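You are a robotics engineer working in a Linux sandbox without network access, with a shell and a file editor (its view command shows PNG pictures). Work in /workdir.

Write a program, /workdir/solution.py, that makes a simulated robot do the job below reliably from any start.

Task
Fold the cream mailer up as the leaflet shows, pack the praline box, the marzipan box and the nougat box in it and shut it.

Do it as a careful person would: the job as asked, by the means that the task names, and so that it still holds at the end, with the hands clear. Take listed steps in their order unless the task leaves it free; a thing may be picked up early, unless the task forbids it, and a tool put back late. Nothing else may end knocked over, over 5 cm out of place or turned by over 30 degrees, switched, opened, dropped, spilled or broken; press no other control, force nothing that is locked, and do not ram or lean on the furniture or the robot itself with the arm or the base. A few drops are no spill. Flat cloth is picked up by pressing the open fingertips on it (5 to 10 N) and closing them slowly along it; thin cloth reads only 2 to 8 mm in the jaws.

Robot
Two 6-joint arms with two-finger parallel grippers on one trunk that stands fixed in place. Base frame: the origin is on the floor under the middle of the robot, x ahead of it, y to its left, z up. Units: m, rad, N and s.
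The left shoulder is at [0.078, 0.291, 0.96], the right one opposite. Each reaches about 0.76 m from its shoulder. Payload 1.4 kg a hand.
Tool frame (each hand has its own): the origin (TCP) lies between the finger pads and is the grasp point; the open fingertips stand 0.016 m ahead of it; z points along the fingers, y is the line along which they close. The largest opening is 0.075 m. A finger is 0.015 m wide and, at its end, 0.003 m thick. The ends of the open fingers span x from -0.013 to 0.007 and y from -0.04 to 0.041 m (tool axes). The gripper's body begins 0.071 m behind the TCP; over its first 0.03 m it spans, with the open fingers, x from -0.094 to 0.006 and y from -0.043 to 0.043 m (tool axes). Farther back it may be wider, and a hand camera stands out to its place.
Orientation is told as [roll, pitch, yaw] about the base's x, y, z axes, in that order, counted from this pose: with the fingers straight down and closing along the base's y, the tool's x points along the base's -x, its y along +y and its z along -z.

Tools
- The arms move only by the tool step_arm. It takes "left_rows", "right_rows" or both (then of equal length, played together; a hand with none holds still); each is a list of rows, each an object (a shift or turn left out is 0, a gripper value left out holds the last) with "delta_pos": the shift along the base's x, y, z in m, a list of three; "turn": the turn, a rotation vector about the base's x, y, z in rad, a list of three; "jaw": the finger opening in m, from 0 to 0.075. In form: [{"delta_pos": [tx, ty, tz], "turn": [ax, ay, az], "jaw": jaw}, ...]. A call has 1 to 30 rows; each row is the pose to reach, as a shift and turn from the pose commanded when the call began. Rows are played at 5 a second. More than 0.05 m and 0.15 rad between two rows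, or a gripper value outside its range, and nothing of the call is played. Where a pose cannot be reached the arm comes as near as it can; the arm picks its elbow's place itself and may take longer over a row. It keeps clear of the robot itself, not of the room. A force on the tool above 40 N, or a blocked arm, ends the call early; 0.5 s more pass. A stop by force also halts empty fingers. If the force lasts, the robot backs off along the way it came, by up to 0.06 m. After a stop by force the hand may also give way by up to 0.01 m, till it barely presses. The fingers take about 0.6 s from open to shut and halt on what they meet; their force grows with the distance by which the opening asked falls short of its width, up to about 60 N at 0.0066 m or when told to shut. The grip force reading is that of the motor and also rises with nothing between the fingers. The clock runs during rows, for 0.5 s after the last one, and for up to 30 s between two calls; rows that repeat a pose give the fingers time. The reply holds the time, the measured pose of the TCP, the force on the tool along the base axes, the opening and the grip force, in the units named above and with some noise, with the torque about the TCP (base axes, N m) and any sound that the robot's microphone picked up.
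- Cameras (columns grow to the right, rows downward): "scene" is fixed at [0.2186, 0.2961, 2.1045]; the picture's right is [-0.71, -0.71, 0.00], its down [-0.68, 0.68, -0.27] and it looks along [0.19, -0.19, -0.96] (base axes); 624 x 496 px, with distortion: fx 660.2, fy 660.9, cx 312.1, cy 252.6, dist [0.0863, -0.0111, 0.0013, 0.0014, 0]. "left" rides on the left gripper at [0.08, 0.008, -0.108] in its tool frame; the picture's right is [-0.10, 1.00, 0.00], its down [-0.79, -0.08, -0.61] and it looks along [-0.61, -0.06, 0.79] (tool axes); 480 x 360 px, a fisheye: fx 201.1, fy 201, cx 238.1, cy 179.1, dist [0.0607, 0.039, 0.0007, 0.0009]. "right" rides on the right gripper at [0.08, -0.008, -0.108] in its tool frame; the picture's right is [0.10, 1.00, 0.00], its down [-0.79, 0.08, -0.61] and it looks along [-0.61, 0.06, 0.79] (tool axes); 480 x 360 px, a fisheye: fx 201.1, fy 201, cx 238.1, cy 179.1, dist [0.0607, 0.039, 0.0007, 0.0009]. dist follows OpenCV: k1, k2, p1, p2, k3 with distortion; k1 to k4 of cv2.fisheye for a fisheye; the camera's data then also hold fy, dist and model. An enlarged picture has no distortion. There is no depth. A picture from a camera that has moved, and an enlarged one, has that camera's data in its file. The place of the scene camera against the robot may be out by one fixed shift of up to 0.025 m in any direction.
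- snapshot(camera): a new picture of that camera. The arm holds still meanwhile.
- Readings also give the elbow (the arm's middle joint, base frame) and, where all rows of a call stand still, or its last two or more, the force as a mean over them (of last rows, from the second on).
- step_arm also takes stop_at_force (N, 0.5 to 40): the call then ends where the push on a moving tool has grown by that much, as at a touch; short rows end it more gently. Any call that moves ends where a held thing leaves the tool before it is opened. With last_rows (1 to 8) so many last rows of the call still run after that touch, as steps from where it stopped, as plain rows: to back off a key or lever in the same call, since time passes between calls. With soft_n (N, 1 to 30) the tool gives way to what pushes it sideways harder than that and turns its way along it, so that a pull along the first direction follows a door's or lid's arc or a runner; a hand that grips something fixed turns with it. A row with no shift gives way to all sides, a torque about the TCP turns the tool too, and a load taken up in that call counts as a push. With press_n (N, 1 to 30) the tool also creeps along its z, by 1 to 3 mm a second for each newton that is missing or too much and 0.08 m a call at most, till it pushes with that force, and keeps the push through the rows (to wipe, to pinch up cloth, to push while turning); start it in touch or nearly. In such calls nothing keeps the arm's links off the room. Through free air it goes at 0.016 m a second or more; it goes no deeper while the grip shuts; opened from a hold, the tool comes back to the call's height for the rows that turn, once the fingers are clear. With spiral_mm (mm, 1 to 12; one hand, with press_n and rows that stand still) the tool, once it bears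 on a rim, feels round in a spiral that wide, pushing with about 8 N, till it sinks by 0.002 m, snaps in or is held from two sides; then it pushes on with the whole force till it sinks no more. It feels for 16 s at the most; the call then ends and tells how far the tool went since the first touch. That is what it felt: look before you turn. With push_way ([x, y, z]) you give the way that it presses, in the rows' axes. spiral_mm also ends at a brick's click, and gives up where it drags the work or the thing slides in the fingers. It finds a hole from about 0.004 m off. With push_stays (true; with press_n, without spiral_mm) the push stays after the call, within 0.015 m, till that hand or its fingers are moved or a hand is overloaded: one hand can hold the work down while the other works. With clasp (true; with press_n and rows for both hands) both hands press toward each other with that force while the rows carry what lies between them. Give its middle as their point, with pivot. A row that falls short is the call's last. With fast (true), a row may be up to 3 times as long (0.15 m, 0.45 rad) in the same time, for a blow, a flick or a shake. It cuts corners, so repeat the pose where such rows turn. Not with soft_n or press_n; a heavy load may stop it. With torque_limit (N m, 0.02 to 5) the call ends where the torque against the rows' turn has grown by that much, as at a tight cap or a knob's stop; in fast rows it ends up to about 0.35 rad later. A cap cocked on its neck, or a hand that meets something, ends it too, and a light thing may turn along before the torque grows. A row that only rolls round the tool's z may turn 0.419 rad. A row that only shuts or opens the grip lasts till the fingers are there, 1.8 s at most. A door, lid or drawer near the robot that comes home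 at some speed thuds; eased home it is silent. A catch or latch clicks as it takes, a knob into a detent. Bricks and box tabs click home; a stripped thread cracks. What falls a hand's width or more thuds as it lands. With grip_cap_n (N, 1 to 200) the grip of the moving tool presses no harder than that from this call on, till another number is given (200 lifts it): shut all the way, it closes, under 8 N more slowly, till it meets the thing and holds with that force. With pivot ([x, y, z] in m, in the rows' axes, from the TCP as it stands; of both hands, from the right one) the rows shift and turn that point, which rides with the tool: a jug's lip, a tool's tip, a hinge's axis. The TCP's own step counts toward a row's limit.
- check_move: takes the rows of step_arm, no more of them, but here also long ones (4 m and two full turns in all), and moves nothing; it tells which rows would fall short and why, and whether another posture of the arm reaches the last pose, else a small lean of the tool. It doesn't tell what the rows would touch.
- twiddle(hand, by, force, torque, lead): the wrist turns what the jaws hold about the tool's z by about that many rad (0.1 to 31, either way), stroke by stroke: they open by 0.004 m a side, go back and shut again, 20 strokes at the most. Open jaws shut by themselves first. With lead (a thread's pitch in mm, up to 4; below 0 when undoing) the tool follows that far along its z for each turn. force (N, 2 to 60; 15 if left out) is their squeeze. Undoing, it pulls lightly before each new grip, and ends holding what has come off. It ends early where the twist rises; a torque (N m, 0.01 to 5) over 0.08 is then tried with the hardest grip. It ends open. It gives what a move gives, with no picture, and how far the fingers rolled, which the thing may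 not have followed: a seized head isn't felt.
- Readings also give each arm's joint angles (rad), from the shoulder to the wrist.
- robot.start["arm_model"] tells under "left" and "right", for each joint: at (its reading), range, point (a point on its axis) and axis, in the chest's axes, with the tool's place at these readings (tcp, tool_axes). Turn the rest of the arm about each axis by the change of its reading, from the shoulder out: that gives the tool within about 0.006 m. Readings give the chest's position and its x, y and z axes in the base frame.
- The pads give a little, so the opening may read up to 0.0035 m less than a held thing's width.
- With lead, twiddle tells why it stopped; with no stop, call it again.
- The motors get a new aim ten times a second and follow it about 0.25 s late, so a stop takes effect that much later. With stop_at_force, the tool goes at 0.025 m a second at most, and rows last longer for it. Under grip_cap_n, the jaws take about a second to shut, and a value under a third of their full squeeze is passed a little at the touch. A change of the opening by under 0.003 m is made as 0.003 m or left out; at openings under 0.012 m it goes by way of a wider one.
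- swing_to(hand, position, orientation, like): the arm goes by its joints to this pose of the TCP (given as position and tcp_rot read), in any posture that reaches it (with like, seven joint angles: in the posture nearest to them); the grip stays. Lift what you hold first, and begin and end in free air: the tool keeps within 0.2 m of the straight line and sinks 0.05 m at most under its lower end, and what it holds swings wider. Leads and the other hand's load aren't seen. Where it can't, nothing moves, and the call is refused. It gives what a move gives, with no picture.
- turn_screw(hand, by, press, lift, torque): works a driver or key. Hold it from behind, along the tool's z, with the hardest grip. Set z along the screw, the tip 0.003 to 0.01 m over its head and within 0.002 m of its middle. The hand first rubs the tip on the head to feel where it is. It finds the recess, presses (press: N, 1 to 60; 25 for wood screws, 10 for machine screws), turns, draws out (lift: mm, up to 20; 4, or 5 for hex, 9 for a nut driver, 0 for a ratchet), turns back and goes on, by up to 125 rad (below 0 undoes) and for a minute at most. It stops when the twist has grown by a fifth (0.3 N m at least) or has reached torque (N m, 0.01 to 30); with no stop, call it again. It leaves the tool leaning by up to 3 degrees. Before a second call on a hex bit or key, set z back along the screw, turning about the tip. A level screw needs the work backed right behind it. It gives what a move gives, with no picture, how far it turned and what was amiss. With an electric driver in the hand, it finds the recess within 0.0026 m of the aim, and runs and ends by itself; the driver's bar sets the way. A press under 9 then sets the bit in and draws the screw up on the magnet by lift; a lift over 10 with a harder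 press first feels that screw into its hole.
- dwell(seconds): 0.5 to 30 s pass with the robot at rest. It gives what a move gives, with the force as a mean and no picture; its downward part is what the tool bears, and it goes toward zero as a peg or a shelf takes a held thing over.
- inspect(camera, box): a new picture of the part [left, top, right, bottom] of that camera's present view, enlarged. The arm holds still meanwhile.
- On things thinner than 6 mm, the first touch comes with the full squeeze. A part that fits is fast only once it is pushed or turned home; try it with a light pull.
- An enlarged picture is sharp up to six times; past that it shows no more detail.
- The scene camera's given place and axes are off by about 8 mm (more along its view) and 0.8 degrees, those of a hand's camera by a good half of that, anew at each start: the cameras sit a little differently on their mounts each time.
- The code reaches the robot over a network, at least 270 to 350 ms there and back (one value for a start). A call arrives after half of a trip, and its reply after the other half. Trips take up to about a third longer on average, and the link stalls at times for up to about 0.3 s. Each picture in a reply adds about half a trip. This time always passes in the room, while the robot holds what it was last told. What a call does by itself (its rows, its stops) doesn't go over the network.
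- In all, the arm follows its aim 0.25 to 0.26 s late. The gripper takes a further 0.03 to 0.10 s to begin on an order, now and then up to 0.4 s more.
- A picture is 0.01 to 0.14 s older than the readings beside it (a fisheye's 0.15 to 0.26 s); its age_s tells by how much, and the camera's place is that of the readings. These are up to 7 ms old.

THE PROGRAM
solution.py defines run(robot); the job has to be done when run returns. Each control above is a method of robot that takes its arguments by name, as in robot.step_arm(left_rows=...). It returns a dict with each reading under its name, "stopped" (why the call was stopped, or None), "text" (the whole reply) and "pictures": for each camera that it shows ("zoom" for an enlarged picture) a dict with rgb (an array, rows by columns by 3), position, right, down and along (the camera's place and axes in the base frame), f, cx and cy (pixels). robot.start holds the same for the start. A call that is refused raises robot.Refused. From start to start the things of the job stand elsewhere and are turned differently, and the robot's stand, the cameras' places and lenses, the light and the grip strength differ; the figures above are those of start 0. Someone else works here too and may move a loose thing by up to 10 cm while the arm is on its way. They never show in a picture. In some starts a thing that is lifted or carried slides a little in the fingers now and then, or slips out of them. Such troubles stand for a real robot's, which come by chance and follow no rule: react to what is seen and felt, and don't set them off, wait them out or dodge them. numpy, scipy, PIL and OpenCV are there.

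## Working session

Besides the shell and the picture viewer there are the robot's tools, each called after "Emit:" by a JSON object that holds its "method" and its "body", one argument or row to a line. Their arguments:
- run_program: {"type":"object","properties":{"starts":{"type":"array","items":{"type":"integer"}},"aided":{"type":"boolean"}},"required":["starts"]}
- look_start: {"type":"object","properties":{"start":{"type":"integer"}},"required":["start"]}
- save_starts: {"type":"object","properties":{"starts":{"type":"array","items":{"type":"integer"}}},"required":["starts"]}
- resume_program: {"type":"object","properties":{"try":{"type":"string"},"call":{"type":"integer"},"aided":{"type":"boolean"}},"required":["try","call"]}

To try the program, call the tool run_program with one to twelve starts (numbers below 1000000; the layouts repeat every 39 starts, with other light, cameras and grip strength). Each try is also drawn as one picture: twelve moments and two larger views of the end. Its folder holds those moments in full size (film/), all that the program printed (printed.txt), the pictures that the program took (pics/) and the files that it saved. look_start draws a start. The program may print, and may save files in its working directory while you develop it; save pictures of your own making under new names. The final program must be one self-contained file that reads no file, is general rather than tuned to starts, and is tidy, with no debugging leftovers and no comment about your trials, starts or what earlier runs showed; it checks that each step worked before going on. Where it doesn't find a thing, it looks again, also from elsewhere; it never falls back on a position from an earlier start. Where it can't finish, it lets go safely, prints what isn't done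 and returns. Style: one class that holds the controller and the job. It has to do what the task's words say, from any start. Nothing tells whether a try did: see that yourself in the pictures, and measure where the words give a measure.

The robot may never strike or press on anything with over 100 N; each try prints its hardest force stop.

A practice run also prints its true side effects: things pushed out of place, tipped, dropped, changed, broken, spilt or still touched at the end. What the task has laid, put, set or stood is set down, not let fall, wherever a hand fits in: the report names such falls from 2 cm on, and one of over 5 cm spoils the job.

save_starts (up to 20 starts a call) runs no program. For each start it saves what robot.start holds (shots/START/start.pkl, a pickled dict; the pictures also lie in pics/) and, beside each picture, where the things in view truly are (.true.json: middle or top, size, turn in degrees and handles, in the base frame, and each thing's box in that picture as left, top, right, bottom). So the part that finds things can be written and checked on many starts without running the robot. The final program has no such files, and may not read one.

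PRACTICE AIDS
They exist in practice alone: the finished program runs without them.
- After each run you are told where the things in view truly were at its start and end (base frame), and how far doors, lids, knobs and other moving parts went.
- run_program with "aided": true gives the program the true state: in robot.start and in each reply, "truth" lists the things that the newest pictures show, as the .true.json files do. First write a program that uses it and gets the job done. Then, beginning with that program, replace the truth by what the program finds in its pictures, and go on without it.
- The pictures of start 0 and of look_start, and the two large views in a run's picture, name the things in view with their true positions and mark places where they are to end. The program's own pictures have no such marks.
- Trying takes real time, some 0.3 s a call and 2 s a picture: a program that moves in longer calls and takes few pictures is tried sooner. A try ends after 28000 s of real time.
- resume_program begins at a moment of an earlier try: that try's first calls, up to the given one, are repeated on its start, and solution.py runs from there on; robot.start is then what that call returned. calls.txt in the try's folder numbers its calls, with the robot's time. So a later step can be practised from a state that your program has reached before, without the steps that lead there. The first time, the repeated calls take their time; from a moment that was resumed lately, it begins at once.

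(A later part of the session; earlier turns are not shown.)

```bash
cd /workdir && sed -n '1238,1735p' dev/job.py
```

```text
    @staticmethod
    def apart(first, second):
        """How far two places of the mailer put its parts from each other."""
        return np.linalg.norm(np.r_[first[:2] - second[:2], 0.12 * wrapped(first[2] - second[2])])

    def locate(self, views, thorough=False, least=0.3):
        """Find the mailer's place and creases in these pictures, whether or not the last step came off. Gives the fit."""
        expected, found = (self.state.copy(), self.cov.copy()), []
        free = self.free()
        change = (self.state[FOLD] - self.seen) * free
        doubt = np.maximum(np.abs(change) / 2.5, np.radians(np.where(free, 5, 2.5)) * (np.abs(self.state[FOLD]) > 0.1))
        doubt = np.sqrt(np.maximum(doubt ** 2 - np.diag(self.cov)[FOLD], 0)) * [name not in self.latched for name in NAMES]
        chained = np.abs(change[PARENTS]).max() > 0.45
        for shift, yaw, share in ((6, 3, 1.0), (36, 10, 0.8)):
            for undone in (0, 0.5, 1) if chained else (0,):
                self.state, self.cov = expected[0].copy(), expected[1].copy()
                self.state[FOLD] -= undone * change
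                self.loosen(shift, yaw, np.degrees(doubt))
                fit = self.track(views, start=self.search(views))
                found.append((share * self.support(views, self.state).sum() - 8 * (undone > 0), fit, self.state, self.cov))
            _, fit, self.state, self.cov = max(found, key=lambda result: result[0])
            if fit > 0.55:
                break
        if fit < least:
            self.state, self.cov = expected
            return fit
        if thorough:
            self.sweep(views)
        for top, inner in [(side + " top", side + " inner") for side in HANDS if side + " top" not in self.latched]:
            curl = self.fold(top) + self.fold(inner)
            self.set_folds({top: 0.4 * curl, inner: 0.6 * curl})
        self.seen = self.state[FOLD].copy()
        self.rests.update({name: self.fold(name) for name, led in zip(NAMES, self.led()) if not led})
        rots, shifts = self.scene({})
        for hand, (name, _) in self.held.items():
            (place, axes), k = self.true_pose(hand, self.last[hand]["q"]), NAMES.index(name)
            self.held[hand] = name, ((place + axes @ TIP - shifts[k]) @ rots[k], rots[k].T @ axes)
        return fit

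    def led(self):
        """Which creases lie between the floor and a pinched panel."""
        return CARRIES[:, [NAMES.index(name) for name, _ in self.held.values()]].any(1)

    def free(self):
        return np.array([name not in self.latched for name in NAMES]) & ~self.led()

    def glance(self, hand):
        """Check on the mailer from where the hand is."""
        expected = self.state[PLACE].copy()
        if self.locate([self.snap(hand)]) < 0.2 or self.apart(expected, self.state[PLACE]) > 0.025:
            raise Setback("the mailer is not where it was")

    def look(self):
        """Stand off with the free hands and see how the mailer is, from elsewhere if need be."""
        free = sorted(set(HANDS) - set(self.held), key=lambda hand: self.pose(hand)[0][2])
        for first, least in enumerate((0.5, 0.45, 0.4)):
            for hand in free:
                self.park(hand, first)
            if self.locate([self.snap(hand) for hand in free], True, least) >= least:
                return
            self.loosen(20, 8, [10 * (name not in self.latched and abs(self.fold(name)) > 6) for name in NAMES])
        raise Setback("the mailer cannot be made out")

    def spot_treats(self, view):
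        """Note where this picture shows the boxes of the loose treats, and give their names."""
        loose, found, view["outlines"] = [name for name in TREATS if name not in self.packed], {}, self.outline_maps(view)
        guesses = [(name, *self.blocks[name][:2]) for name in loose if name in self.blocks]
        for name in loose:
            score, centre, yaw = self.search_treat(view, name, TABLE + 0.025)
            guesses += [(name, np.r_[centre[:2], TABLE + BOARD + TREATS[name][2]], yaw)] * (score > 0.18)
        for guess in guesses:
            if unit(guess[1] - view["place"]) @ view["axes"][:, 2] < 0.5 or guess[0] in found and np.linalg.norm(found[guess[0]][1] - guess[1]) < 0.02:
                continue
            clear, centre, yaw = self.fit_treat(view, *guess)
            name = self.which_treat(view, centre, yaw, guess[0])
            print(f'{guess[0][:3]}>{str(name)[:3]} {clear:.2f}', end=' ')
            if name in loose and clear > found.get(name, (0.48,))[0]:
                found[name] = (clear, centre, yaw)
        for name, (_, centre, yaw) in found.items():
            before = self.blocks[name][1] if name in self.blocks else yaw
            self.blocks[name] = (centre, before + wrapped(2 * (yaw - before)) / 2, np.array(TREATS[name]))
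        return found

    def find_treat(self, name):
        """Look for a treat's box where it was seen last, then all over the table; the other loose ones are noted too."""
        near = [(*self.blocks[other][0][:2], ahead) for other in (name, *TREATS) if other in self.blocks for ahead in (12, -4)][:2]
        for x, y, ahead in near + [(*spot, 12) for spot in SEARCH_SPOTS]:
            if self.get_to("right", self.vantage("right", np.array([x, y, TABLE]), 0.23, ahead, 0)) and name in self.spot_treats(self.snap("right")):
                return True
        return False

    # ---- ways of handling the card ----

    def course(self, *stops, step=8):
        """Crease angles in small steps from the present ones through the stops."""
        path = [{name: self.fold(name) for stop in stops for name in stop}]
        for stop in stops:
            start = path[-1]
            count = 1 + int(max(abs(angle - start[name]) for name, angle in stop.items()) / step)
            path += [{name: angle + (stop.get(name, angle) - angle) * (i + 1) / count for name, angle in start.items()}
                     for i in range(count)]
        return path

    def at_rest(self, path):
        """Where the creases spring back to after this course."""
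        rests = {name: self.rests[name] for name in path[0]}
        for folds in path:
            for name, angle in folds.items():
                way = np.sign(angle - rests[name])
                if abs(angle - rests[name]) > ELASTIC:
                    rests[name] = way * max(way * rests[name], min(way * KEPT * (angle - way * ELASTIC), way * angle - ELASTIC))
        return rests

    def effort(self, name, aim, folds, rests, press):
        """The force and torque at a pinch that hold the creases bent and press the floor on the table."""
        (rots, shifts), point, rows, wanted = aim["scene"], aim["point"], [], []
        for k in np.flatnonzero(CARRIES[1:, NAMES.index(name)]) + 1:
            hinge, axis = rots[k] @ HINGES[k] + shifts[k], rots[k] @ AXES[k]
            rows.append(np.r_[np.cross(axis, point - hinge), axis] / 0.01)
            bent = folds.get(NAMES[k], self.fold(NAMES[k])) - rests.get(NAMES[k], self.rests[NAMES[k]])
            wanted.append(SPRING[k] * np.radians(np.clip(bent, -YIELD, YIELD)) / 0.01)
        on_floor = np.block([[rots[0].T, np.zeros((3, 3))], [np.cross(rots[0].T, point - shifts[0]), rots[0].T]])
        spread = np.array([2, 2, 2, 0.25, 0.5, 0.15])
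        rows = np.r_[rows, on_floor / spread[:, None], np.eye(6)[3:] / 0.4]
        return np.linalg.lstsq(rows, np.r_[wanted, 0, 0, -press / spread[2], np.zeros(6)])[0]

    @staticmethod
    def grasp(spot, into, side):
        """A pinch on the flat blank: the fingertips' spot and the tool's axes."""
        across = side * np.cross(UP, into)
        return np.array(spot), np.c_[across, np.cross(into, across), into]

    def pinches(self, name):
        """Ways to pinch a panel."""
        if name == "lid":
            for s, angle, v, side in product((1, -1), (0, 6, 12, 24, 36), (0.161, 0.169, 0.177), (1, -1)):
                yield self.grasp((s * 0.068, v, 0), (-s * cosd(angle), -sind(angle), 0), side)
            return
        _, hinge, axis, outline = PANELS[name]
        outline, mask = np.array(outline) / 1000, MASKS[NAMES.index(name)]
        centre, out = (outline.min(0) + outline.max(0)) / 2, np.array([-axis[1], axis[0]])
        for angle in np.arange(-105, 106, 7.5):
            into = -turn(UP * np.radians(angle)) @ np.r_[out, 0]
            across = np.cross(UP, into)
            for share in (0, -0.14, 0.14, -0.28, 0.28):
                line = centre + across[:2] * share * np.ptp(outline @ across[:2]) - np.outer(np.arange(120) / 1000, into[:2])
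                spot = line[np.argmin(covered(mask, line))] + 0.021 * into[:2]
                if covered(mask, spot + 0.008 * BALL[:, :2]).all() and (spot - np.array(hinge) / 1000) @ out > 0.018:
                    yield from (self.grasp(np.r_[spot, 0], into, side) for side in (1, -1))

    @staticmethod
    def on_panel(name, grasp, scene, jaw=0.0, back=0.0, **more):
        """An aim that rides with a panel, `back` behind the grasp along the fingers."""
        (spot, grip), rot, shift = grasp, scene[0][NAMES.index(name)], scene[1][NAMES.index(name)]
        return dict(point=rot @ (spot - back * grip[:, 2]) + shift, axes=rot @ grip, at=TIP, jaw=jaw, scene=scene,
                    touch=dict.fromkeys([name] + [side + " wing" for side in HANDS if name == "lid"], 72), **more)

    def find_hold(self, hand, bodies, scenes, spots, force):
        """The aim for pressing the card down with the shut fingers, clear of the other arm's way."""
        other, best = cKDTree(np.concatenate(bodies + [self.obstacle(OTHER[hand]).data])), (-np.inf, None)
        for spot in spots:
            touch = {name: 14 for name, mask in zip(NAMES, MASKS) if covered(mask, np.array(spot) / 1000 + 0.02 * BALL[:, :2]).any()}
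            touch["table"] = 14
            point = self.world(np.r_[spot, 4.0])
            away = (point - self.chain[hand]["points"][0])[:2]
            for way in HOLD_WAYS:
                cost = np.linalg.norm(np.subtract(spot, spots[0])) / 8 + max(0, np.hypot(*way[1:]) - 12) / 2.5 + max(0, -SIGN[hand] * way[1]) / 8
                axes = self.basis() @ self.attitude(*way)
                if 12 - cost <= best[0] or np.linalg.norm(away - 0.2 * axes[:2, 2]) > 0.52:
                    continue
                aim = dict(point=point, axes=axes, at=TIP, jaw=0.0, touch=touch, load=np.r_[-force * UP, 0, 0, 0])
                aims = [dict(aim, scene=scene) for scene in scenes[::-1]] + [dict(aim, point=point + h * UP, scene=scenes[0]) for h in (0.02, 0.05)]
                spares = self.rehearse(hand, aims, other, best[0] + cost)[0]
                if len(spares) == len(aims) and (spare := min(*spares, other.query(self.sent_body(hand, aim))[0].min() * 1000 - 22)) > 0:
                    best = max(best, (spare - cost, aim), key=lambda way: way[0])
        if best[1] is None:
            raise Setback(f"the {hand} hand finds no spot to hold the mailer down")
        return best[1]

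    def press(self, hand, aim):
        self.go_to(hand, dict(aim, point=aim["point"] + 0.05 * UP, load=np.zeros(6)))
        self.move({hand: self.landing(aim)}, 15)

    @staticmethod
    def landing(aim):
        """Aims that set the fingertips down first and only then bear on them."""
        on = dict(aim, point=aim["point"] - 0.003 * UP, load=np.zeros(6))
        return [dict(on, point=aim["point"] + 0.01 * UP), dict(on, pace=4), dict(on, rows=2), dict(aim, rows=2), dict(aim, rows=2)]

    def let_go(self, *hands):
        """Take pressing fingers off the card."""
        tips = {hand: place + axes @ TIP for hand in hands for place, axes in [self.pose(hand)]}
        self.move({hand: [dict(point=tip + 0.004 * UP), dict(point=tip + 0.05 * UP)] for hand, tip in tips.items()}, 15)

    def plan_grip(self, hand, name, start, scenes, bodies):
        """The roomiest pinch on this panel that the hand can keep through the scenes, clear of the other arm's way."""
        other, best = cKDTree(np.concatenate(bodies + [np.zeros((1, 3))])), (0.0, None)
        for grasp in self.pinches(name):
            spares, bodies = self.rehearse(hand, [self.on_panel(name, grasp, scene, 0.003) for scene in scenes], other)
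            come = len(spares) == len(scenes) and self.bodies(hand, [self.on_panel(name, grasp, start, OPEN, back) for back in (0, 0.022, self.clear_of(name))])
            if come:
                best = max(best, (min(come[0], *spares) + 300 * min(0.065, other.query(bodies[0])[0].min()), grasp), key=lambda way: way[0])
        if best[1] is None:
            raise Setback(f"the {hand} hand cannot take the {name}")
        return best[1]

    @staticmethod
    def clear_of(name):
        """How far behind a pinch the fingers are clear of the card."""
        return 0.085 if name == "lid" else 0.045

    def pinch(self, hand, name, grasp):
        self.go_to(hand, self.on_panel(name, grasp, self.scene({}), OPEN, self.clear_of(name)))
        self.glance(hand)
        scene = self.scene({})
        self.steer(hand, [self.on_panel(name, grasp, scene, OPEN, back) for back in (self.clear_of(name), 0)], pace=12)
        self.held[hand] = name, grasp
        self.move({hand: [self.on_panel(name, grasp, scene, 0.008, rows=3, ease=True), self.on_panel(name, grasp, scene, rows=5)]}, trimmed=True)
        self.check_pinch(hand)

    def gripping(self, hand):
        return self.reading[hand + "_width"] > 0.001

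    def check_pinch(self, hand):
        if not self.gripping(hand):
            raise Setback(f"the {hand} hand does not have the {self.held[hand][0]}")

    def holding(self, hand, scene, press=0.0, **more):
        return self.on_panel(*self.held[hand], scene, load=np.r_[-press * UP, 0, 0, 0], **more)

    def lead(self, hand, path, press=0.0, stay=0, heave=lambda folds: 0.0):
        """Lead the creases by the pinched panel along the course, as far as the hand reaches, and stay for so many seconds.

        press is the force on the floor, heave gives a downward force that the creases take on top of their own."""
        (name, grasp), aims = self.held[hand], []
        for count, folds in enumerate(path, 1):
            aim = self.on_panel(name, grasp, self.scene(folds), folds=folds)
            aims.append(dict(aim, load=self.effort(name, aim, folds, self.at_rest(path[:count]), press) - heave(folds) * np.r_[UP, 0, 0, 0]))
        aims[1:] = takewhile(lambda aim: self.joints_for(hand, aim["point"] - aim["axes"] @ TIP, aim["axes"], self.last[hand]["q"])[1], aims[1:])
        self.move({hand: aims + [dict(aims[-1], rows=2 + 5 * stay)]}, 10)
        self.rests.update(self.at_rest(path[:len(aims)]))
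        self.check_pinch(hand)

    def sprung(self):
        """Where the creases that a hand holds would rest without it."""
        return {name: self.rests[name] for name, led in zip(NAMES, self.led()) if led}

    def relax(self, hand):
        self.lead(hand, self.course(self.sprung()))

    def tow(self, hand, goal):
        """Draw the mailer over the table by the pinched panel."""
< truncated lines 254-262 >
..., scene, OPEN, self.clear_of(name))]}, 12)

    # ---- moving the mailer ----

    def leeway(self, places):
        """For each place of the mailer, how far it keeps from the things round it, in mm."""
        card = self.edge_points(*self.scene({}, np.zeros(3)), UP, slice(None, None, 4))[0]
        points = (card[:, 0] + 1j * card[:, 1]) * np.exp(1j * places[:, 2:]) + places[:, :2] @ [[1], [1j]]
        spare = (np.minimum(points.real.mean(1) - 0.02, places[:, 0] + 0.03) - self.table_edge) * 1000
        for centre, yaw, half in self.blocks.values():
            near = (points - centre[:2] @ [1, 1j]) * np.exp(-1j * yaw)
            beside = np.maximum(np.abs(near.real) - half[0], np.abs(near.imag) - half[1])
            spare = np.minimum(spare, np.maximum(beside, card[:, 2] - centre[2] - half[2]).min(1) * 1000)
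        return spare

    def suppose(self, places, plan):
        """The first of these places at which the plan can be made, and that plan."""
        state, last = self.state.copy(), dict(self.last)
        for place in places:
            self.state[PLACE] = place
            try:
                return place, plan()
            except Setback:
                continue
            finally:
                self.state, self.last = state.copy(), dict(last)
        raise Setback("the hands find no place where they can work on the mailer")

    def places_near(self, x, y, yaw, inset=0.07):
        """Free places for the standing mailer, so far in from the table's edge; the nearest to this one first."""
        steps = np.array(list(product((0, -0.025, 0.025, -0.05), (0, 0.04, -0.04, 0.08, 0.12, 0.16, 0.2), (0, -10, 10, -20))))
        steps = steps[np.argsort(np.linalg.norm(steps / (0.025, 0.05, 9), axis=1), kind="stable")]
        places = (steps + (x, y, yaw)) * (1, 1, np.pi / 180)
        return places[(self.leeway(places) > 15) & (places[:, 0] > self.table_edge + inset)][:14]

    def flat_places(self):
        """Free places at which the right hand reaches the wing and can lead it over; the best first."""
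        wanted = np.clip(self.table_edge + 0.07, 0.335, 0.365)
        places = np.array([(x, y, np.radians(-107 - (x - 0.325) * 200)) for x in np.arange(0.315, 0.38, 0.01) for y in np.arange(0.16, 0.33, 0.02)])
        cost = np.hypot(2 * (places[:, 0] - wanted), places[:, 1] - 0.2) + 0.01 * np.maximum(25 - self.leeway(places), 0)
        return places[np.argsort(cost)[:8]]

    def arrange(self, plan, places, within=np.inf):
        """Make the plan. If it cannot be made here, or not so near to one of the places, bring the mailer to the first that allows it."""
        goal = None
        for moves in range(10):
            here, others = self.state[PLACE].copy(), list(places())
            stay = moves > 4 or min((self.apart(here, place) for place in others), default=0) < within
            if stay and goal is not None and self.apart(here, goal) < 0.02:
                with suppress(Setback):
                    return self.insist(self.suppose, [here], plan)[1]
                others = [place for place in others if self.apart(here, place) > 0.015]
            goal, made = self.suppose([here] + others if stay else others + [here], plan)
            if goal is here:
                return made
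            self.bring(goal)
            self.look()
        raise Setback("the mailer does not come to where the hands can work on it")

    def bring(self, goal):
        """Take the mailer toward this place: by a wall or wing if one can be pinched, else by pressing on it."""
        scenes = [self.scene({}, place) for place in self.route(goal)[::-4]]
        ways = list(product(["front"] * (self.fold("front") > 50) + [side + " wing" for side in HANDS if self.fold("back") > 20], HANDS))
        for name, hand in ways:
            try:
                grasp = self.plan_grip(hand, name, self.scene({}), scenes, [])
            except Setback:
                continue
            self.pinch(hand, name, grasp)
            self.tow(hand, goal)
            return self.release(hand)
        self.slide(self.route(goal))

    def route(self, goal):
        """Places in small steps from the blank's present one to the goal, round what is in the way."""
        start, best = self.state[PLACE].copy(), (np.inf, None)
        start[2] = goal[2] + wrapped(start[2] - goal[2])
        parts = np.linspace(0, 1, 13)[1:, None]
        for *shift, share in [(0, 0, 0.5)] + list(product(np.arange(-0.12, 0.121, 0.04), np.arange(-0.08, 0.161, 0.04), (0, 0.25, 0.5, 0.75, 1))):
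            via = np.r_[(start[:2] + goal[:2]) / 2 + shift, start[2] + share * (goal[2] - start[2])]
            places = np.r_[[start], start + parts * (via - start), via + parts * (goal - via)]
            length = np.cumsum(np.r_[0, np.linalg.norm(np.diff(places, axis=0) * (1, 1, 0.15), axis=1)])
            if length[-1] < best[0]:
                spare = self.leeway(places)
                cost = length[-1] + 0.02 * np.maximum(min(25, spare[0], spare[-1]) - 3 - spare, 0).max()
                steps = np.linspace(0, length[-1], 2 + int(length[-1] / 0.012))
                if cost < best[0]:
                    best = (cost, np.array([np.interp(steps, length, column) for column in places.T]).T)
        return best[1]

    def plan_slide(self, places):
        """Tracks for both hands' fingertips on the flat card, along as many of the places as they can follow."""
        spots = np.stack(np.meshgrid(np.arange(-0.2, 0.21, 0.02), np.arange(-0.1, 0.27, 0.02)), -1).reshape(-1, 2)
        raised = CARRIES[np.abs(self.state[FOLD]) > 0.15].any(0)
        flat = BLANK * (GAPS[raised].min(0, initial=255) > 60)
        spots = spots[covered(flat, spots[:, None] + 0.016 * BALL[:, :2]).all(1)] @ [1, 1j]
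        turns, middles = np.exp(1j * places[:, 2:]), places[:, :2] @ [[1], [1j]]
        tracks = spots * turns + middles
        travel = np.abs(tracks - tracks[0])
        tracks += (SLIP + 0.01 / (travel + 0.015)) * (tracks - tracks[0])
        under = (tracks - middles) / turns
        doubt = 0.01 + 0.15 * travel[..., None, None]
        astray = ~covered(flat, np.stack([under.real, under.imag], -1)[:, :, None] + doubt * BALL[:, :2]).all(-1)
        strain = {}
        for hand in HANDS:
            far = np.abs(tracks - self.chain[hand]["points"][0][:2] @ [1, 1j])
            strain[hand] = np.max([(far - 0.44) / 0.16, (0.32 - far) / 0.08, astray * 2.0,
                                   (max(0.28, self.table_edge + 0.02) + 0.03 - tracks.real) / 0.03], 0)
        apart = tracks[:, :, None] - tracks[:, None]
        worst = np.maximum(np.maximum(strain["left"][:, :, None], strain["right"][:, None]),
                           np.maximum((0.27 - np.abs(apart)) / 0.08, (0.22 - apart.imag) / 0.1))
        worst, scene = np.maximum.accumulate(worst), self.scene({})
        for count in range(np.sum(worst.min((1, 2)) < 1), 1, -1):
            for pair in np.argsort(worst[count - 1], axis=None)[:min(8, np.sum(worst[count - 1] < 1))]:
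                ways = {hand: [dict(point=point, axes=self.leant(hand, point), at=TIP, jaw=0.0, scene=scene, touch=dict.fromkeys(NAMES + ["table"], 30))
                               for track in tracks[:count, pick] for point in [np.array([track.real, track.imag, TABLE + 0.004])]]
                        for hand, pick in zip(HANDS, np.unravel_index(pair, worst.shape[1:]))}
                arms = [[self.bodies(hand, [ways[hand][k]]) for hand in HANDS] for k in (0, count // 2, -1)]
                if all(left and right and cKDTree(left[1][0]).query(right[1][0])[0].min() > 0.045 for left, right in arms):
                    return ways
        raise Setback("the hands cannot both reach the blank")

    def slide(self, places, force=8.0):
        """Press the blank with both hands and draw it along."""
        ways = self.plan_slide(places)
        for hand in sorted(HANDS, key=lambda hand: -self.obstacle(OTHER[hand]).query(ways[hand][0]["point"] + 0.1 * UP)[0]):
            self.go_to(hand, dict(ways[hand][0], point=ways[hand][0]["point"] + 0.04 * UP))
        self.move({hand: self.landing(dict(way[0], load=np.r_[-force * UP, 0, 0, 0])) for hand, way in ways.items()}, 15)
        for way in ways.values():
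            for aim, step in zip(way, np.gradient([aim["point"] for aim in way], axis=0)):
                aim["load"] = np.r_[force * (0.4 * unit(step + 1e-9) - UP), 0, 0, 0]
        self.move({hand: way + [dict(way[-1], rows=2), dict(way[-1], load=np.r_[-force * UP, 0, 0, 0], rows=2)]
                   for hand, way in ways.items()})
        self.let_go(*HANDS)
        goal = places[len(ways["left"]) - 1]
        self.loosen(500 * self.apart(places[0], goal) ** 0.5 / 12, 5)
        self.state[PLACE] = goal

    def leant(self, hand, point):
        """Fingers down, with the wrist leant toward the shoulder by as much as the distance asks."""
        way = point - self.chain[hand]["points"][0]
        lean = np.interp(np.hypot(*way[:2]), (0.4, 0.48, 0.62), (0, 8, 36))
        return turn(UP * np.arctan2(way[1], way[0])) @ turn(np.radians([0, -lean, 0])) @ DOWNWARD

    # ---- the back and front walls ----

    def by_flap(self, name, axes, far, height, jaw=28, force=(0, 0), aside=0.0, **more):
        """An aim for the outer fingertip, so far out from a flat flap's crease and so high."""
        out, _, middle = outer_edge(name)
        return self.aim(middle + far * out + height * UP + aside * np.cross(UP, out), axes, jaw,
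                        force[0] * out + force[1] * UP, at=(0, jaw / 2 * np.sign(axes[:, 1] @ out), 16),
                        scene=self.scene(more.get("folds", {})), touch={name: 70, "table": 12}, **more)

    def lift_by_edge(self, hand, name, axes, push):
        """Press one fingertip against a flat flap's cut edge and raise the flap by friction, in one stroke."""
        def at(angle, force=(0, 0), gap=0.0, rows=1):
            far = reach + gap
            return self.by_flap(name, axes, far * cosd(angle), far * sind(angle), force=force, rows=rows)

        reach = outer_edge(name)[1]
        self.move({hand: [self.by_flap(name, axes, reach + 7, 25), dict(at(0, (0, -3), 7), pace=5), at(0, (0, -3), 7, 2)]})
        aims = [at(0, (-push, -4), rows=rows) for rows in (5, 2)]
        for angle in np.linspace(4, LIFTED, 14):
            way, across = angle - 5, 1.5 + angle / 40
            aims.append(at(angle, (-push * cosd(way) - across * sind(way), across * cosd(way) - push * sind(way))))
        self.move({hand: aims + [aims[-1], at(LIFTED - 6, gap=3, rows=4)]})
        self.peak(hand, name, {})
        self.set_folds(self.at_rest([{name: LIFTED - 6}]))
        self.move({hand: [self.by_flap(name, axes, reach + 8, 35)]}, 10)

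    def push_over(self, name, axes, first, last, aside=0.0):
        """Aims that hook one finger under a slightly raised flap and carry its edge round the crease."""
        out, reach, _ = outer_edge(name)
        lean = np.degrees(np.arctan2(-axes[:, 2] @ out, -axes[2, 2]))

        def at(angle, gap, pushing):
            turned = min(angle + lean, 90)
            far, beside = reach - 13 * sind(turned), 13 * cosd(turned) + 1.5 * sind(turned)
            force = pushing * SPRING[NAMES.index(name)] * np.radians(min(angle - first + 5, YIELD)) / far * 1000
            return self.by_flap(name, axes, far * cosd(angle) + beside * sind(angle) + gap, 1.5 + far * sind(angle) - beside * cosd(angle),
                                32, (-force * sind(angle), force * cosd(angle)), aside, pace=7, folds={name: angle})

        rest = self.at_rest([{name: last}])[name]
        come = [self.by_flap(name, axes, reach * cosd(first) + 8, reach * sind(first) + 15, 32, aside=aside, folds={name: first}), at(first, 9, 0)]
        work = [at(angle, -2 * cosd(min(angle + lean, 90)), 1) for angle in np.linspace(first, last, 2 + int((last - first) / 8))]
        leave = [at(angle, 0, 0.5 * (angle > rest + 11)) for angle in np.linspace(last, rest, 2 + int((last - rest) / 12))[1:]]
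        leave += [at(rest, 10, 0), self.by_flap(name, axes, reach * cosd(rest) + 12, reach + 20, 32, aside=aside, folds={name: rest})]
        return come, work, leave

    def bodies(self, hand, aims, other=None):
        """The least spare room along these aims and the arm's points, or None where one cannot be taken."""
        spares, bodies = self.rehearse(hand, aims, other)
        return (min(spares), bodies) if len(spares) == len(aims) else None

    def wing_axes(self, aims_for, leans):
        """The right tool's axes, as upright as may be, with which one pad faces the flat wing's outer edge."""
        best = (-np.inf, None, None)
        for lean_u, lean_v, heading in product((10, 14, 18), leans, (0, 10, -10)):
            cost = (lean_u - 10) / 1.5 + abs(lean_v + 14) / 6 + abs(heading) / 3
            if 12 - cost > best[0]:
                axes = self.attitude(heading, lean_u, lean_v)
                found = self.bodies("right", aims_for(axes))
                if found and found[0] - cost > best[0]:
                    best = (found[0] - cost, axes, found[1])
        if best[1] is None:
            raise Setback("the right hand cannot get at the wing")
        return best[1:]

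    def plan_wing(self):
        name = "right wing"
        lift, first = self.wing_axes(lambda axes: [self.by_flap(name, axes, outer_edge(name)[1] + 9, 2), self.by_flap(name, axes, 36, 42)], (-14, -19, -6))
        push, second = self.wing_axes(lambda axes: sum(self.push_over(name, axes, 20, WING_UP), [])[::2], (-14, -20, -26, -32, -38, -6))
        hold = self.find_hold("left", first + second, [self.scene({name: 0}), self.scene({name: WING_UP})], [(-50, 181), (-35, 181), (-65, 181)], 18)
        self.set_folds({name: 50})
        self.plan_back()
        return lift, push, hold

    def raise_wing(self):
        """Lift the right wing by its edge and push it up, so that there is something to take the blank by."""
        name, (lift, push, hold) = "right wing", self.arrange(self.plan_wing, self.flat_places, 0.014)
        print('wing',-100*lift[:,2],-100*push[:,2],'hold',self.local(hold['point']),np.degrees(np.arccos(-hold['axes'][2,2])))
        self.press("left", hold)
        for force in [*np.roll((8, 9, 10, 6, 7), self.tries["raising the wing"] - 1)[:4], None]:
            self.go_to("right", self.by_flap(name, lift, outer_edge(name)[1] + 7, 25))
            self.glance("right")
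            if self.fold(name) > 13:
                break
            if force is None:
                raise Setback("the wing slips off the fingertip")
            self.lift_by_edge("right", name, lift, force)
        come, work, leave = self.push_over(name, push, self.fold(name), WING_UP)
        self.steer("right", come)
        self.move({"right": work + [dict(work[-1], rows=3)]}, trimmed=True)
        self.peak("right", name, {name: WING_UP})
        self.move({"right": leave})
        self.let_go("left")
```

```bash
cd /workdir && sed -n '1736,2172p' dev/job.py
```

```text
    def plan_back(self):
        """The pinch on the right wing that leads the back wall farthest over, its course, and the left hand's hold."""
        name, ears = "right wing", [side + " back ear" for side in HANDS]
        stops = [{"back": back, "lid": lid, name: wing} | dict.fromkeys(ears, min(ear, self.fold(ears[0]), 0))
                 for back, lid, wing, ear in BACK_COURSE if back > self.fold("back") + 15]
        path = self.course(*stops, step=7)
        scenes, found = [self.scene(folds) for folds in path], []
        for grasp in self.pinches(name):
            aims = [self.on_panel(name, grasp, scenes[0], OPEN, back) for back in (0, 0.022, 0.045)]
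            spares, bodies = self.rehearse("right", aims + [self.on_panel(name, grasp, scene, 0.003) for scene in scenes])
            if len(spares) > 3 and path[len(spares) - 4]["back"] > 152:
                found.append((4 * len(spares) + min(spares[:-1]) + np.mean(spares) - 400 * grasp[0][1], len(spares) - 3, grasp, bodies))
        if not found:
            raise Setback("the right hand cannot lead the back wall over")
        _, count, grasp, bodies = max(found, key=lambda way: way[0])
        return grasp, path[:count], self.find_hold("left", bodies, scenes[:count:3] + [scenes[count - 1]], FLOOR_SPOTS, 12)

    def bear_down(self, hand):
        """Push on in short heaves, each harder than the last, till the hand has come down to its aim."""
        place, axes = self.true_pose(hand, self.last[hand]["q"])
        stay = dict(point=place + axes @ TIP, axes=axes, load=self.last[hand]["load"] - np.r_[4 * UP, 0, 0, 0])
        for strain in (STRAIN, 0.2, 0.25, 0.3):
            if self.pose(hand)[0][2] > place[2] + 0.007:
                heave = dict(stay, load=stay["load"] * strain / STRAIN, strain=strain)
                self.move({hand: [dict(heave, rows=5), dict(heave, rows=4), dict(stay, rows=5), dict(stay, rows=2)]})
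                self.peak(hand, "", {"strain": 100 * strain})

    def raise_back(self):
        """Lead the back wall far over by the wing, with the lid kept up, so that it springs back to upright."""
        grasp, path, hold = self.arrange(self.plan_back, self.flat_places)
        print('back', path[-1]['back'], grasp[0] * 1000, grasp[1][:, 2], self.local(hold['point']))
        self.press("left", hold)
        self.pinch("right", "right wing", grasp)
        self.lead("right", path, 5, 1, lambda folds: np.interp(folds["back"], (126, 136), (0, 12)))
        self.peak("right", "", path[-1])
        self.bear_down("right")
        self.reading = self.robot.dwell(seconds=28)
        self.peak("right", "", path[-1])
        self.relax("right")
        self.set_folds({side + " back ear": self.rests[side + " back ear"] for side in HANDS})
        self.let_go("left")
        self.park("left")
        if self.fold("front") < 20:
            return self.crease_front()
        self.release("right")

    def plan_crease(self, grasp):
        """Aims that swing the floor up by the wing about the front wall's crease, and the left hand's hold on that wall."""
        angles = np.linspace(0, 75, 11)
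        aims = [self.on_panel("right wing", grasp, self.scene({"front": a}, tip=("front", a)), 0.003) for a in angles]
        bodies = self.rehearse("right", aims)[1]
        if len(bodies) < 10:
            raise Setback("the floor cannot be swung up")
        aims = aims[:len(bodies)]
        spots = [(u, v) for u in (-40, -65, -15) for v in (-72, -82)]
        return aims, angles[len(aims) - 1], self.find_hold("left", bodies, [aim["scene"] for aim in aims[::3] + aims[4:]], spots, 16)

    def crease_front(self):
        """Hold the front wall down and swing the floor up by the wing, so that the wall stays a little raised."""
        def plan(start):
            tipped = [self.scene({"front": a}, tip=("front", a)) for a in (0, 35, 68)]
            grasp = self.held["right"][1] if self.held else self.plan_grip("right", "right wing", start, tipped, [])
            self.last["right"] = dict(q=self.joints_at("right", self.on_panel("right wing", grasp, tipped[0])), jaw=0.003)
            self.plan_crease(grasp)
            self.set_folds({"front": 31})
            self.plan_push()
            return grasp

        def plan_from_here():
            start = self.scene({})
            return self.suppose(self.places_near(0.42, 0.2, -92, 0.095), lambda: plan(start))

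        place, grasp = plan_from_here() if self.held else self.arrange(plan_from_here, lambda: self.places_near(0.42, 0.2, -92, 0.095))
        if not self.held:
            self.pinch("right", "right wing", grasp)
        self.tow("right", place)
        self.look()
        aims, peak, hold = self.insist(self.plan_crease, self.held["right"][1])
        print('crease', place * [1000, 1000, 57.3], peak, self.local(hold['point']),-100*hold['axes'][:,2]@self.basis())
        self.press("left", hold)
        aims = [dict(aim, jaw=0.0, load=np.r_[aim["scene"][0][0][:, 2] * 3 * i / 10, 0, 0, 0]) for i, aim in enumerate(aims)]
        self.move({"right": aims + [dict(aims[-1], rows=10)]}, 12)
        self.peak("right", "front", {"front": peak})
        self.set_folds(self.at_rest([{"front": peak}]))
        self.move({"right": [dict(aim, load=np.zeros(6)) for aim in aims[:3:-1]]}, 15)
        self.move({"right": [dict(aims[0], load=np.zeros(6))],
                   "left": [dict(point=hold["point"] + step) for step in ((0, 0, 0.005), (-0.02, 0, 0.07))]}, 15)
        self.release("right")

    def plan_push(self):
        """The left hand's pinch on the front wall, the angle to which it pushes the wall up for that, and the right hand's hold."""
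        found = []
        for slant, angle in product((-12, 0, 8, 16, 24), (62, 69, 76)):
            grasp = self.grasp((-0.03, -0.098, 0), (sind(slant), cosd(slant), 0), 1)
            aims = sum(self.push_aims(grasp, angle), [])[::2]
            clear = self.bodies("left", aims)
            if clear and (last := self.farthest("left", "front", grasp, angle)) > 108:
                found.append((clear[0] + (slant - angle) / 4 + min(last, 118) / 2, grasp, angle, aims, clear[1]))
        for _, grasp, angle, aims, bodies in sorted(found, key=lambda way: -way[0])[:4]:
            with suppress(Setback):
                bodies += [self.sent_body("left", aim) for aim in aims[-2:]]
                hold = self.find_hold("right", bodies, [aims[0]["scene"], aims[-1]["scene"]], list(product((52, 64), (-12, -22, -4))), 20)
                return grasp, angle, dict(hold, load=hold["load"] + np.r_[self.basis() @ (0, -2.5, 0), 0, 0, 0])
        raise Setback("the hands find no way to push the front wall over")

    def push_aims(self, grasp, angle):
        axes = self.basis().T @ self.on_panel("front", grasp, self.scene({"front": angle}))["axes"]
        return self.push_over("front", axes, self.fold("front"), angle, 1000 * grasp[0][0])[:2]

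    def farthest(self, hand, name, grasp, first):
        """The angle up to which the hand can lead a panel by this pinch."""
        return first + 6 * len(self.rehearse(hand, (self.on_panel(name, grasp, self.scene({name: angle}), 0.003) for angle in range(first + 6, 150, 6)))[0])

    def push_front(self):
        """Push the front wall up between the fingers, pinch it and lead it over, so that it stays up."""
        grasp, angle, hold = self.arrange(self.plan_push, lambda: self.places_near(0.42, 0.2, -92))
        print('front',grasp[1][:,2],angle,self.farthest("left", "front", grasp, angle),'hold',self.local(hold['point']),-100*hold['axes'][:,2]@self.basis())
        self.press("right", hold)
        self.go_to("left", self.push_aims(grasp, angle)[0][0])
        self.glance("left")
        come, work = self.push_aims(grasp, angle)
        self.steer("left", come)
        self.move({"left": work}, trimmed=True)
        self.peak("left", "front", work[-1]["folds"])
        self.held["left"], scene = ("front", grasp), self.scene({})
        self.rests.update(self.at_rest([work[-1]["folds"]]))
        self.move({"left": [self.on_panel("front", grasp, scene, jaw, load=work[-1]["load"], rows=5, ease=jaw > 0) for jaw in (0.008, 0.0)]}, trimmed=True)
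        self.check_pinch("left")
        self.lead("left", self.course({"front": angle}), 5)
        self.let_go("right")
        self.park("right")
        self.lead("left", self.course({"front": self.farthest("left", "front", grasp, angle)}), 5, 2)
        self.peak("left", "front", {})
        self.relax("left")
        self.release("left")

    # ---- the ears and the sides ----

    def thread(self, hand, station, keys, ways):
        """The tool's axes by angle, clear of everything and changing little; station gives the aims for an angle and axes."""
        costs, axes = np.array([way[0] for way in ways]), np.array([way[1] for way in ways])
        apart = np.arccos(np.clip((np.einsum("aij,bij->ab", axes, axes) - 1) / 2, -1, 1))
        apart = np.where(apart < 0.62, 5 * apart + 8 * apart ** 2, np.inf)
        tolls, near, other = np.full((len(keys), len(ways)), np.inf), np.ones(len(ways), bool), self.obstacle(OTHER[hand])
        for toll, key in zip(tolls, keys):
            for k in np.flatnonzero(near):
                aims = station(key, axes[k])
                if clear := self.bodies(hand, aims, other):
                    toll[k] = costs[k] + (ROOMY - clear[0]) ** 2 / ROOMY + aims[0]["cost"]
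            near = (apart[toll < np.inf] < np.inf).any(0)

        @cache
        def blocked(i, first, second):
            turning = Slerp(keys[i:i + 2], Rotation.from_matrix(axes[[first, second]]))
            return not self.bodies(hand, [station(angle, turning(angle).as_matrix())[0] for angle in np.linspace(*keys[i:i + 2], 7)[1:-1]], other)

        links = np.array([apart] * (len(keys) - 1))
        for _ in range(300):
            total, before = tolls[0], []
            for link, toll in zip(links, tolls[1:]):
                sums = total[:, None] + link
                total, before = sums.min(0) + toll, [sums.argmin(0)] + before
            if total.min() == np.inf:
                break
            picks = [total.argmin()]
            for best in before:
                picks.insert(0, best[picks[0]])
            faults = [link for link in zip(range(len(links)), picks, picks[1:]) if blocked(*link)]
            if not faults:
                return Slerp(keys, Rotation.from_matrix(axes[picks]))
            links[tuple(np.transpose(faults))] = np.inf
        raise Setback(f"the {hand} hand finds no way round")

    def touching(self, name, spot, axes, scene, gap=0.0, force=0.0, back=0.0, **more):
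        """An aim that sets the shut fingertips against this spot of a panel's outer face; it costs if their flanks touch first."""
        rot, shift, axes = scene[0][NAMES.index(name)], scene[1][NAMES.index(name)], self.basis() @ axes
        depth = (HAND - TIP) @ axes.T @ rot[:, 2]
        tip, flank = depth[HAND[:, 2] > 0.015].max(), depth[HAND[:, 2] > 0.004].max()
        return dict(point=rot @ np.r_[np.array(spot) / 1000, -HALF_CARD - gap / 1000 - tip] + shift - back * axes[:, 2], axes=axes, at=TIP,
                    jaw=0.0, load=np.r_[force * rot[:, 2], 0, 0, 0], scene=scene, cost=2000 * (flank - tip),
                    touch={part: 24 for part in NAMES if name in (part, PANELS[part][0])}, **more)

    def swayed(self, name, angle):
        """The creases' angles while a flap is pushed round: a back wall that nothing holds goes along with its ear."""
        if "back ear" not in name or "back" in self.latched:
            return {name: angle}
        back = self.fold("back")
        return {name: angle, "back": back + (np.interp(angle, (70, 130), (90, min(back, 77))) - back) * min(1, abs(angle - self.fold(name)) / 20)}

    def plan_swing(self, hand, name, last):
        """The tool's axes, by the flap's angle, for pushing it round its crease with the shut fingertips."""
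        first, spot = self.fold(name), self.push_spot(hand, name)
        scene = cache(lambda angle, back=None: self.scene(self.swayed(name, angle) | ({"back": back} if back else {})))
        ways = [(np.hypot(lean_u, lean_v) / 30, self.attitude(heading, SIGN[hand] * lean_u, lean_v))
                for heading in range(-120, 121, 30) for lean_u in (0, 15, 28, 40, 52, 66) for lean_v in (-54, -38, -24, -12, 0, 12)]

        def station(angle, axes):
            if angle == first:
                return [dict(self.touching(*spot, axes, scene(angle), 19, back=back), touch={}) for back in (0, 0.02, 0.045)]
            aim = self.touching(*spot, axes, scene(angle))
            return [aim] + [dict(aim, scene=scene(angle, back)) for back in (SWAY,) if "back" in self.swayed(name, angle) and name != "back" and angle < 75]

        return self.thread(hand, station, np.linspace(first, last, 2 + int((last - first) / 24)), ways)

    def push_spot(self, hand, name):
        """The panel, and the spot on it, by which this hand pushes a crease round. The back wall goes along with a flat wing."""
        panel = hand + " wing" if name == "back" and self.fold(hand + " wing") < 25 else name
        u, v = PUSH_SPOTS[panel.removeprefix(hand + " ")]
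        return panel, np.array([SIGN[hand] * u, v])

    def swing_aims(self, hand, name, turning, last):
        first, spot, rest = self.fold(name), self.push_spot(hand, name), self.at_rest([{name: last}])[name]
        lever = (spot[1] - PANELS[name][1]) @ outer_edge(name)[0][:2] / 1000
        push = SPRING[NAMES.index(name)] * np.radians(TUCK_YIELD if name == "tuck" else YIELD) / lever
        hold = self.holding(OTHER[hand], self.scene({}), 6)

        def at(angle, gap=0.0, share=0.0, back=0.0, sway=last):
            axes, folds = turning(np.clip(angle, *turning.times[[0, -1]])).as_matrix(), self.swayed(name, sway) | {name: angle}
            aim = self.touching(*spot, axes, self.scene(folds), gap, share * push, back, folds=folds, pace=9)
            force, outward = aim["load"][:3], aim["scene"][0][NAMES.index(name)] @ outer_edge(name)[0]
            return dict(aim, firm=outward if share and name != "tuck" else None, partner=dict(hold, load=hold["load"] - np.r_[force, np.cross(aim["point"] - hold["point"], force)]))

        work = [at(angle, 0, min(1, (angle - first) / YIELD), sway=angle) for angle in np.linspace(first, last, 2 + int((last - first) / 11))]
        leave = [at(last + (rest - last) * part, 0, 1 - part) for part in np.linspace(0.2, 1, 5)] + [at(rest, 8), at(rest, 8, back=0.05)]
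        return [at(first, 19, back=0.045, sway=first), at(first, 19, sway=first)], work, leave

    def swing_flap(self, hand, name, last):
        turning = self.insist(self.plan_swing, hand, name, last)
        print('swing',name,*[g(-100*r[:,2]) for r in turning(turning.times).as_matrix()])
        self.go_to(hand, self.swing_aims(hand, name, turning, last)[0][0])
        self.glance(hand)
        come, work, leave = self.swing_aims(hand, name, turning, last)
        self.steer(hand, come)
        self.steer(hand, work, chunk=2 if name == "tuck" else 4, trimmed=True)
        self.peak(hand, name, work[-1]['folds'])
        self.move({hand: leave, OTHER[hand]: [aim["partner"] for aim in leave]})
        self.check_pinch(OTHER[hand])

    def roll_aims(self, side, along, lean_v, under):
        """Aims that get under a flat side's end, roll it up over the ears with one finger and clamp it with both.

        A side that has sprung open is taken between the fingers from the first."""
        s, names = SIGN[side], [side + part for part in SIDE]
        ears = {side + " front ear": 90, side + " back ear": 90}
        touch = dict.fromkeys(names + list(ears), 70) | {"floor": 9, "table": 9}

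        def axes(lean):
            return turn(np.radians([0, s * lean, 0])) @ self.attitude(0, 0, lean_v)

        tipped = self.scene(ears, tip=(OTHER[side] + " outer", TIPPED))
        come = [self.aim((s * u, along, under + up), axes(55), 0, scene=tipped, touch=touch, pace=10) for u, up in ((250, 22), (232, 2), (199, 0))]
        work, stations, first = [], np.array(SIDE_ROLL), np.array([self.fold(name) for name in names])
        curled, (outer, _, inner) = first[1:].sum() > 80, map(NAMES.index, names)
        for part in np.linspace(0, 8, 33):
            angles = np.maximum([np.interp(part, range(9), column) for column in stations.T[:3]], np.minimum(first, stations[-1, :3]))
            behind, folds = (90 - angles[0]) * curled, dict(zip(names, angles))
            far, lean = (np.interp(angles.sum() + behind, stations[:, :3].sum(1), column) for column in stations.T[3:])
            rots, shifts = scene = self.scene(folds | ears)
            tip, lean = rots[inner] @ (s * (0.1581 + far / 1000), along / 1000, -0.003) + shifts[inner], lean * (1 + 0.7 * curled)
            jaw = (1000 * (tip - shifts[outer]) @ rots[outer][:, 2] + (3 if curled else 9.7)) / cosd(lean)
            jaw = jaw if part >= 4 or curled else np.interp(part, (1, 4), (0, 60))
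            push = np.interp(part, (2, 3), (0.8, 1.8)) * rots[outer if behind else inner][:, 2] @ self.basis()
            work.append(self.aim(self.local(tip), axes(lean + behind), jaw, push, at=(0, -s * np.sign(axes(0)[0, 1]) * jaw / 2, 16),
                                 scene=scene, touch=touch, folds=folds, pace=7))
        if first.sum() > 45:
            start = dict(work[0], load=np.zeros(6))
            away = np.zeros(3) if curled else -unit(work[0]["load"][:3])
            come = [dict(start, point=start["point"] + gap * away - back * start["axes"][:, 2], jaw=min(0.075, start["jaw"] + 0.018 * curled))
                    for gap, back in ((0.018, 0.045), (0.018, 0), (0.004, 0))]
        shut = dict(zip(names, (90, 71, 109)))
        more = dict(scene=self.scene(shut | ears), touch=touch, folds=shut)
        clamp = [self.aim((s * 85, along, 13), axes(0), 0, rows=6, ease=True, **more),
                 self.aim((s * 85, along, 11), axes(0), 0, (0, 0, -6), rows=8, **more),
                 self.aim((s * 85, along, 6), axes(0), 0, (0, 0, -20), rows=8, **more),
                 self.aim((s * 83, along - 25, 85), axes(0), 28, pace=14, **more)]
        return come, work, clamp

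    def plan_roll(self, hand, other=None):
        best = (-np.inf, None, None)
        for along, lean_v, under in product((-5, -15, 5), (-15, -8, -22, -29), (20, 28, 36)):
            cost = abs(lean_v + 15) / 7 + abs(along + 10) / 8 + (under - 20) / 3
            if ROOMY - cost > best[0]:
                come, work, clamp = self.roll_aims(hand, along, lean_v, under)
                found = self.bodies(hand, come + work[::4] + [dict(clamp[1], jaw=0.028), clamp[3]], other)
                if found and found[0] - cost > best[0]:
                    best = (found[0] - cost, (along, lean_v, under), found[1])
        if best[1] is None:
            raise Setback(f"the {hand} hand cannot roll its side up")
        return best[1:]

    def roll_side(self, hand):
        """See that the back wall is upright, tip the mailer to get under the side, and roll that up over the ears."""
        other, self.clicks = OTHER[hand], 0
        if "back" not in self.latched and self.fold("back") < 86:
            self.swing_flap(hand, "back", PAST_UPRIGHT)
            self.set_folds({"back": 86, hand + " wing": max(6, self.fold(hand + " wing"))})
            self.look()
        way = self.insist(self.plan_roll, hand, self.obstacle(other))[0]
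        come, work, clamp = self.roll_aims(hand, *way)
        print('roll',way)
        self.steer(other, [self.holding(other, come[0]["scene"], 8 * (sum(self.fold(hand + part) for part in SIDE) > 45), rows=5)], tries=1)
        self.go_to(hand, come[0])
        self.steer(hand, come[:2])
        self.move({hand: come[2:]}, trimmed=True)
        self.peak(hand, "", {})
        self.move({other: [self.holding(other, self.scene({}), 8, rows=5)], hand: [dict(work[0], rows=5)]})
        self.check_pinch(other)
        self.move({hand: work[1:]})
        self.peak(hand, "", work[-1]["folds"])
        self.move({hand: clamp[:2]})
        self.peak(hand, "", {})
        self.move({hand: clamp[2:3] * 2}, cap=DRAG_GRIP)
        self.peak(hand, "", {})
        place, axes = self.pose(hand)
        eased = dict(clamp[2], point=np.r_[clamp[2]["point"][:2], max((place + axes @ TIP)[2], TABLE + 0.007)], load=np.zeros(6))
        self.move({hand: [dict(eased, rows=7), dict(eased, rows=2), dict(eased, jaw=0.028, rows=5, ease=True), clamp[3]]}, cap=DRAG_GRIP)

    def find_top(self, hand, u, v, scenes, bodies, inset=0.0):
        """The aim for both fingertips on the top of this hand's side wall, clear of the other arm's way."""
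        s, other, best = SIGN[hand], cKDTree(np.concatenate(bodies + [self.obstacle(OTHER[hand]).data])), (-np.inf, None)
        for heading, lean_u, lean_v in product((90, -90, 60, -60, 0), (0, 10, 20, 30), (0, -10, -20)):
            spot = (s * (u - inset * abs(sind(heading)) * min(lean_u / 15, 1)), v, 67)
            aim = self.aim(spot, self.attitude(heading, s * lean_u, lean_v), 24 * (abs(heading) == 90 and lean_v == 0),
                           scene=scenes[0], touch={hand + part: 16 for part in SIDE + EARS + (" wing",)} | {"lid": 8})
            found = self.bodies(hand, [dict(aim, scene=scene) for scene in scenes] + [dict(aim, point=aim["point"] + 0.04 * UP)], other)
            if found and found[0] + 4 * abs(sind(heading)) - np.hypot(lean_u, lean_v) / 4 > best[0]:
                best = (found[0] + 4 * abs(sind(heading)) - np.hypot(lean_u, lean_v) / 4, aim)
        if best[1] is None:
            raise Setback(f"the {hand} hand cannot press on its side wall")
        return best[1]

    def press_top(self, hand, aim, force):
        self.go_to(hand, dict(aim, point=aim["point"] + 0.04 * UP))
        self.steer(hand, [dict(aim, point=aim["point"] + 0.009 * UP)])
        aim = dict(aim, load=np.r_[-force * UP, 0, 0, 0])
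        self.move({hand: [dict(aim, rows=10), dict(aim, rows=3)]}, trimmed=True)
        self.peak(hand, "", {})

    def plan_side(self, hand, start):
        """The other hand's pinch on the front wall, as that stands at the start, with which this one can fold its side."""
        other = OTHER[hand]
        self.set_folds({"front": 88})
        scenes = [self.scene({}), self.scene({}, tip=(other + " outer", TIPPED))]
        grasp = self.plan_grip(other, "front", start, scenes, self.plan_roll(hand)[1])
        self.last[other] = dict(q=self.joints_at(other, self.on_panel("front", grasp, scenes[0])), jaw=0.003)
        for ear in self.loose_ears(hand):
            self.plan_swing(hand, ear, EAR_PEAK)
            self.set_folds({ear: 88})
        if "back" not in self.latched:
            self.set_folds({"back": min(self.fold("back"), 77)})
            self.plan_swing(hand, "back", PAST_UPRIGHT)
        return grasp

    def loose_ears(self, side):
        return [side + ear for ear in EARS if self.fold(side + ear) < 72 and self.fold(side + " outer") < 25]

    def joints_at(self, hand, aim):
        return self.reach(hand, aim["point"] - aim["axes"] @ aim["at"], aim["axes"], self.chain[hand]["rest"])

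    def take_front(self, side):
        """Hold the front wall upright with the other hand, at a place where this side can be folded."""
        def plan():
            start = self.scene({})
            return self.suppose([*self.places_near(0.395, 0.11, -90), self.state[PLACE].copy()], lambda: self.plan_side(side, start))

        hand, (place, grasp) = OTHER[side], self.arrange(plan, lambda: self.places_near(0.41, 0.14, -90))
        print('side', place * [1000, 1000, 57.3], grasp[0] * 1000, grasp[1][:, 2])
        self.pinch(hand, "front", grasp)
        if self.apart(place, self.state[PLACE]) > 0.008:
            self.lead(hand, self.course({"front": 88}), 1)
            self.tow(hand, place)
        self.lead(hand, self.course({"front": 88}), 8)

    def rolled(self, side):
        return self.fold(side + " outer") > 78 and sum(self.fold(side + part) for part in SIDE) > 250

    def press_side(self, hand):
        """Press on the rolled side wall, here and there, till both its tabs have clicked home."""
        names, tries = [hand + part for part in SIDE], self.tries[f"pressing the {hand} side home"]
        if self.clicks < 2 and tries < MOST_TRIES:
            self.press_top(hand, self.insist(self.find_top, hand, *TOP_SPOTS[tries - 1], [self.scene({})], [], 4.5), 19)
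            self.let_go(hand)
            self.set_folds(dict.fromkeys(names, 90))
            return
        self.latch(dict.fromkeys(names + [hand + ear for ear in EARS], 90) | {"front": 89.5, "back": 90.5})
        self.release(OTHER[hand])

    def latch(self, folds):
        """Note creases that cannot move any more."""
        self.set_folds(folds)
        self.rests.update(folds)
        self.latched.update(folds)
        for k in FOLD.start + np.array([NAMES.index(name) for name in folds]):
            self.cov[k] = self.cov[:, k] = 0
            self.cov[k, k] = 1e-5

    # ---- the lid ----

    def loose_flaps(self, hand):
        """Those of the lid's flaps that are this hand's to fold and that would not yet go into the box."""
        return [name for name in ["tuck"] * (hand == "left") + [hand + " wing"] if self.fold(name) < FLAPS[name][0]]

    def plan_flaps(self, hand):
        """The panel by which the other hand keeps the lid, its pinch and the lid's angle, and how this hand swings its flaps."""
        other, start, flaps = OTHER[hand], self.scene({}), self.loose_flaps(hand)
        panels = ["lid"] * (self.fold(other + " wing") < 25) + [name for name in ("tuck", other + " wing") if self.fold(name) > 45 and name not in flaps]

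        def plan(held, lid):
            self.set_folds({"lid": lid})
            scenes = [(name, self.scene({name: angle})) for name in flaps for angle in (0, 90, FLAPS[name][1])]
            away = [self.touching(*self.push_spot(hand, name), self.attitude(0, SIGN[hand] * 50, -20), scene) for name, scene in scenes]
            grasp = self.plan_grip(other, held, start, [scene for _, scene in scenes], [aim["point"] + (HAND - TIP) @ aim["axes"].T for aim in away])
            self.last[other] = dict(q=self.joints_at(other, self.on_panel(held, grasp, self.scene({}))), jaw=0.003)
            for name in flaps:
                self.plan_swing(hand, name, FLAPS[name][1])
                self.set_folds(self.at_rest([{name: FLAPS[name][1]}]))
            return held, grasp, lid

        for held, lid in product(panels, (-18, -8, 4) if "tuck" in flaps else (min(self.fold("lid"), 0), -20)):
            try:
                return self.suppose([self.state[PLACE].copy()], lambda: plan(held, lid))[1]
            except Setback:
                continue
        raise Setback(f"the {hand} hand cannot fold the lid's flaps")

    def fold_flaps(self, hand):
        other, (held, grasp, lid) = OTHER[hand], self.arrange(lambda: self.plan_flaps(hand), self.box_places)
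        print('flaps', held, lid, grasp[0] * 1000, grasp[1][:, 2])
        self.pinch(other, held, grasp)
        self.lead(other, self.course({"lid": lid}), 4)
        for name in self.loose_flaps(hand):
            self.swing_flap(hand, name, FLAPS[name][1] + 6 * (self.fold(name) > 45))
        self.park(hand)
        self.relax(other)
        self.release(other)

    def box_places(self):
```

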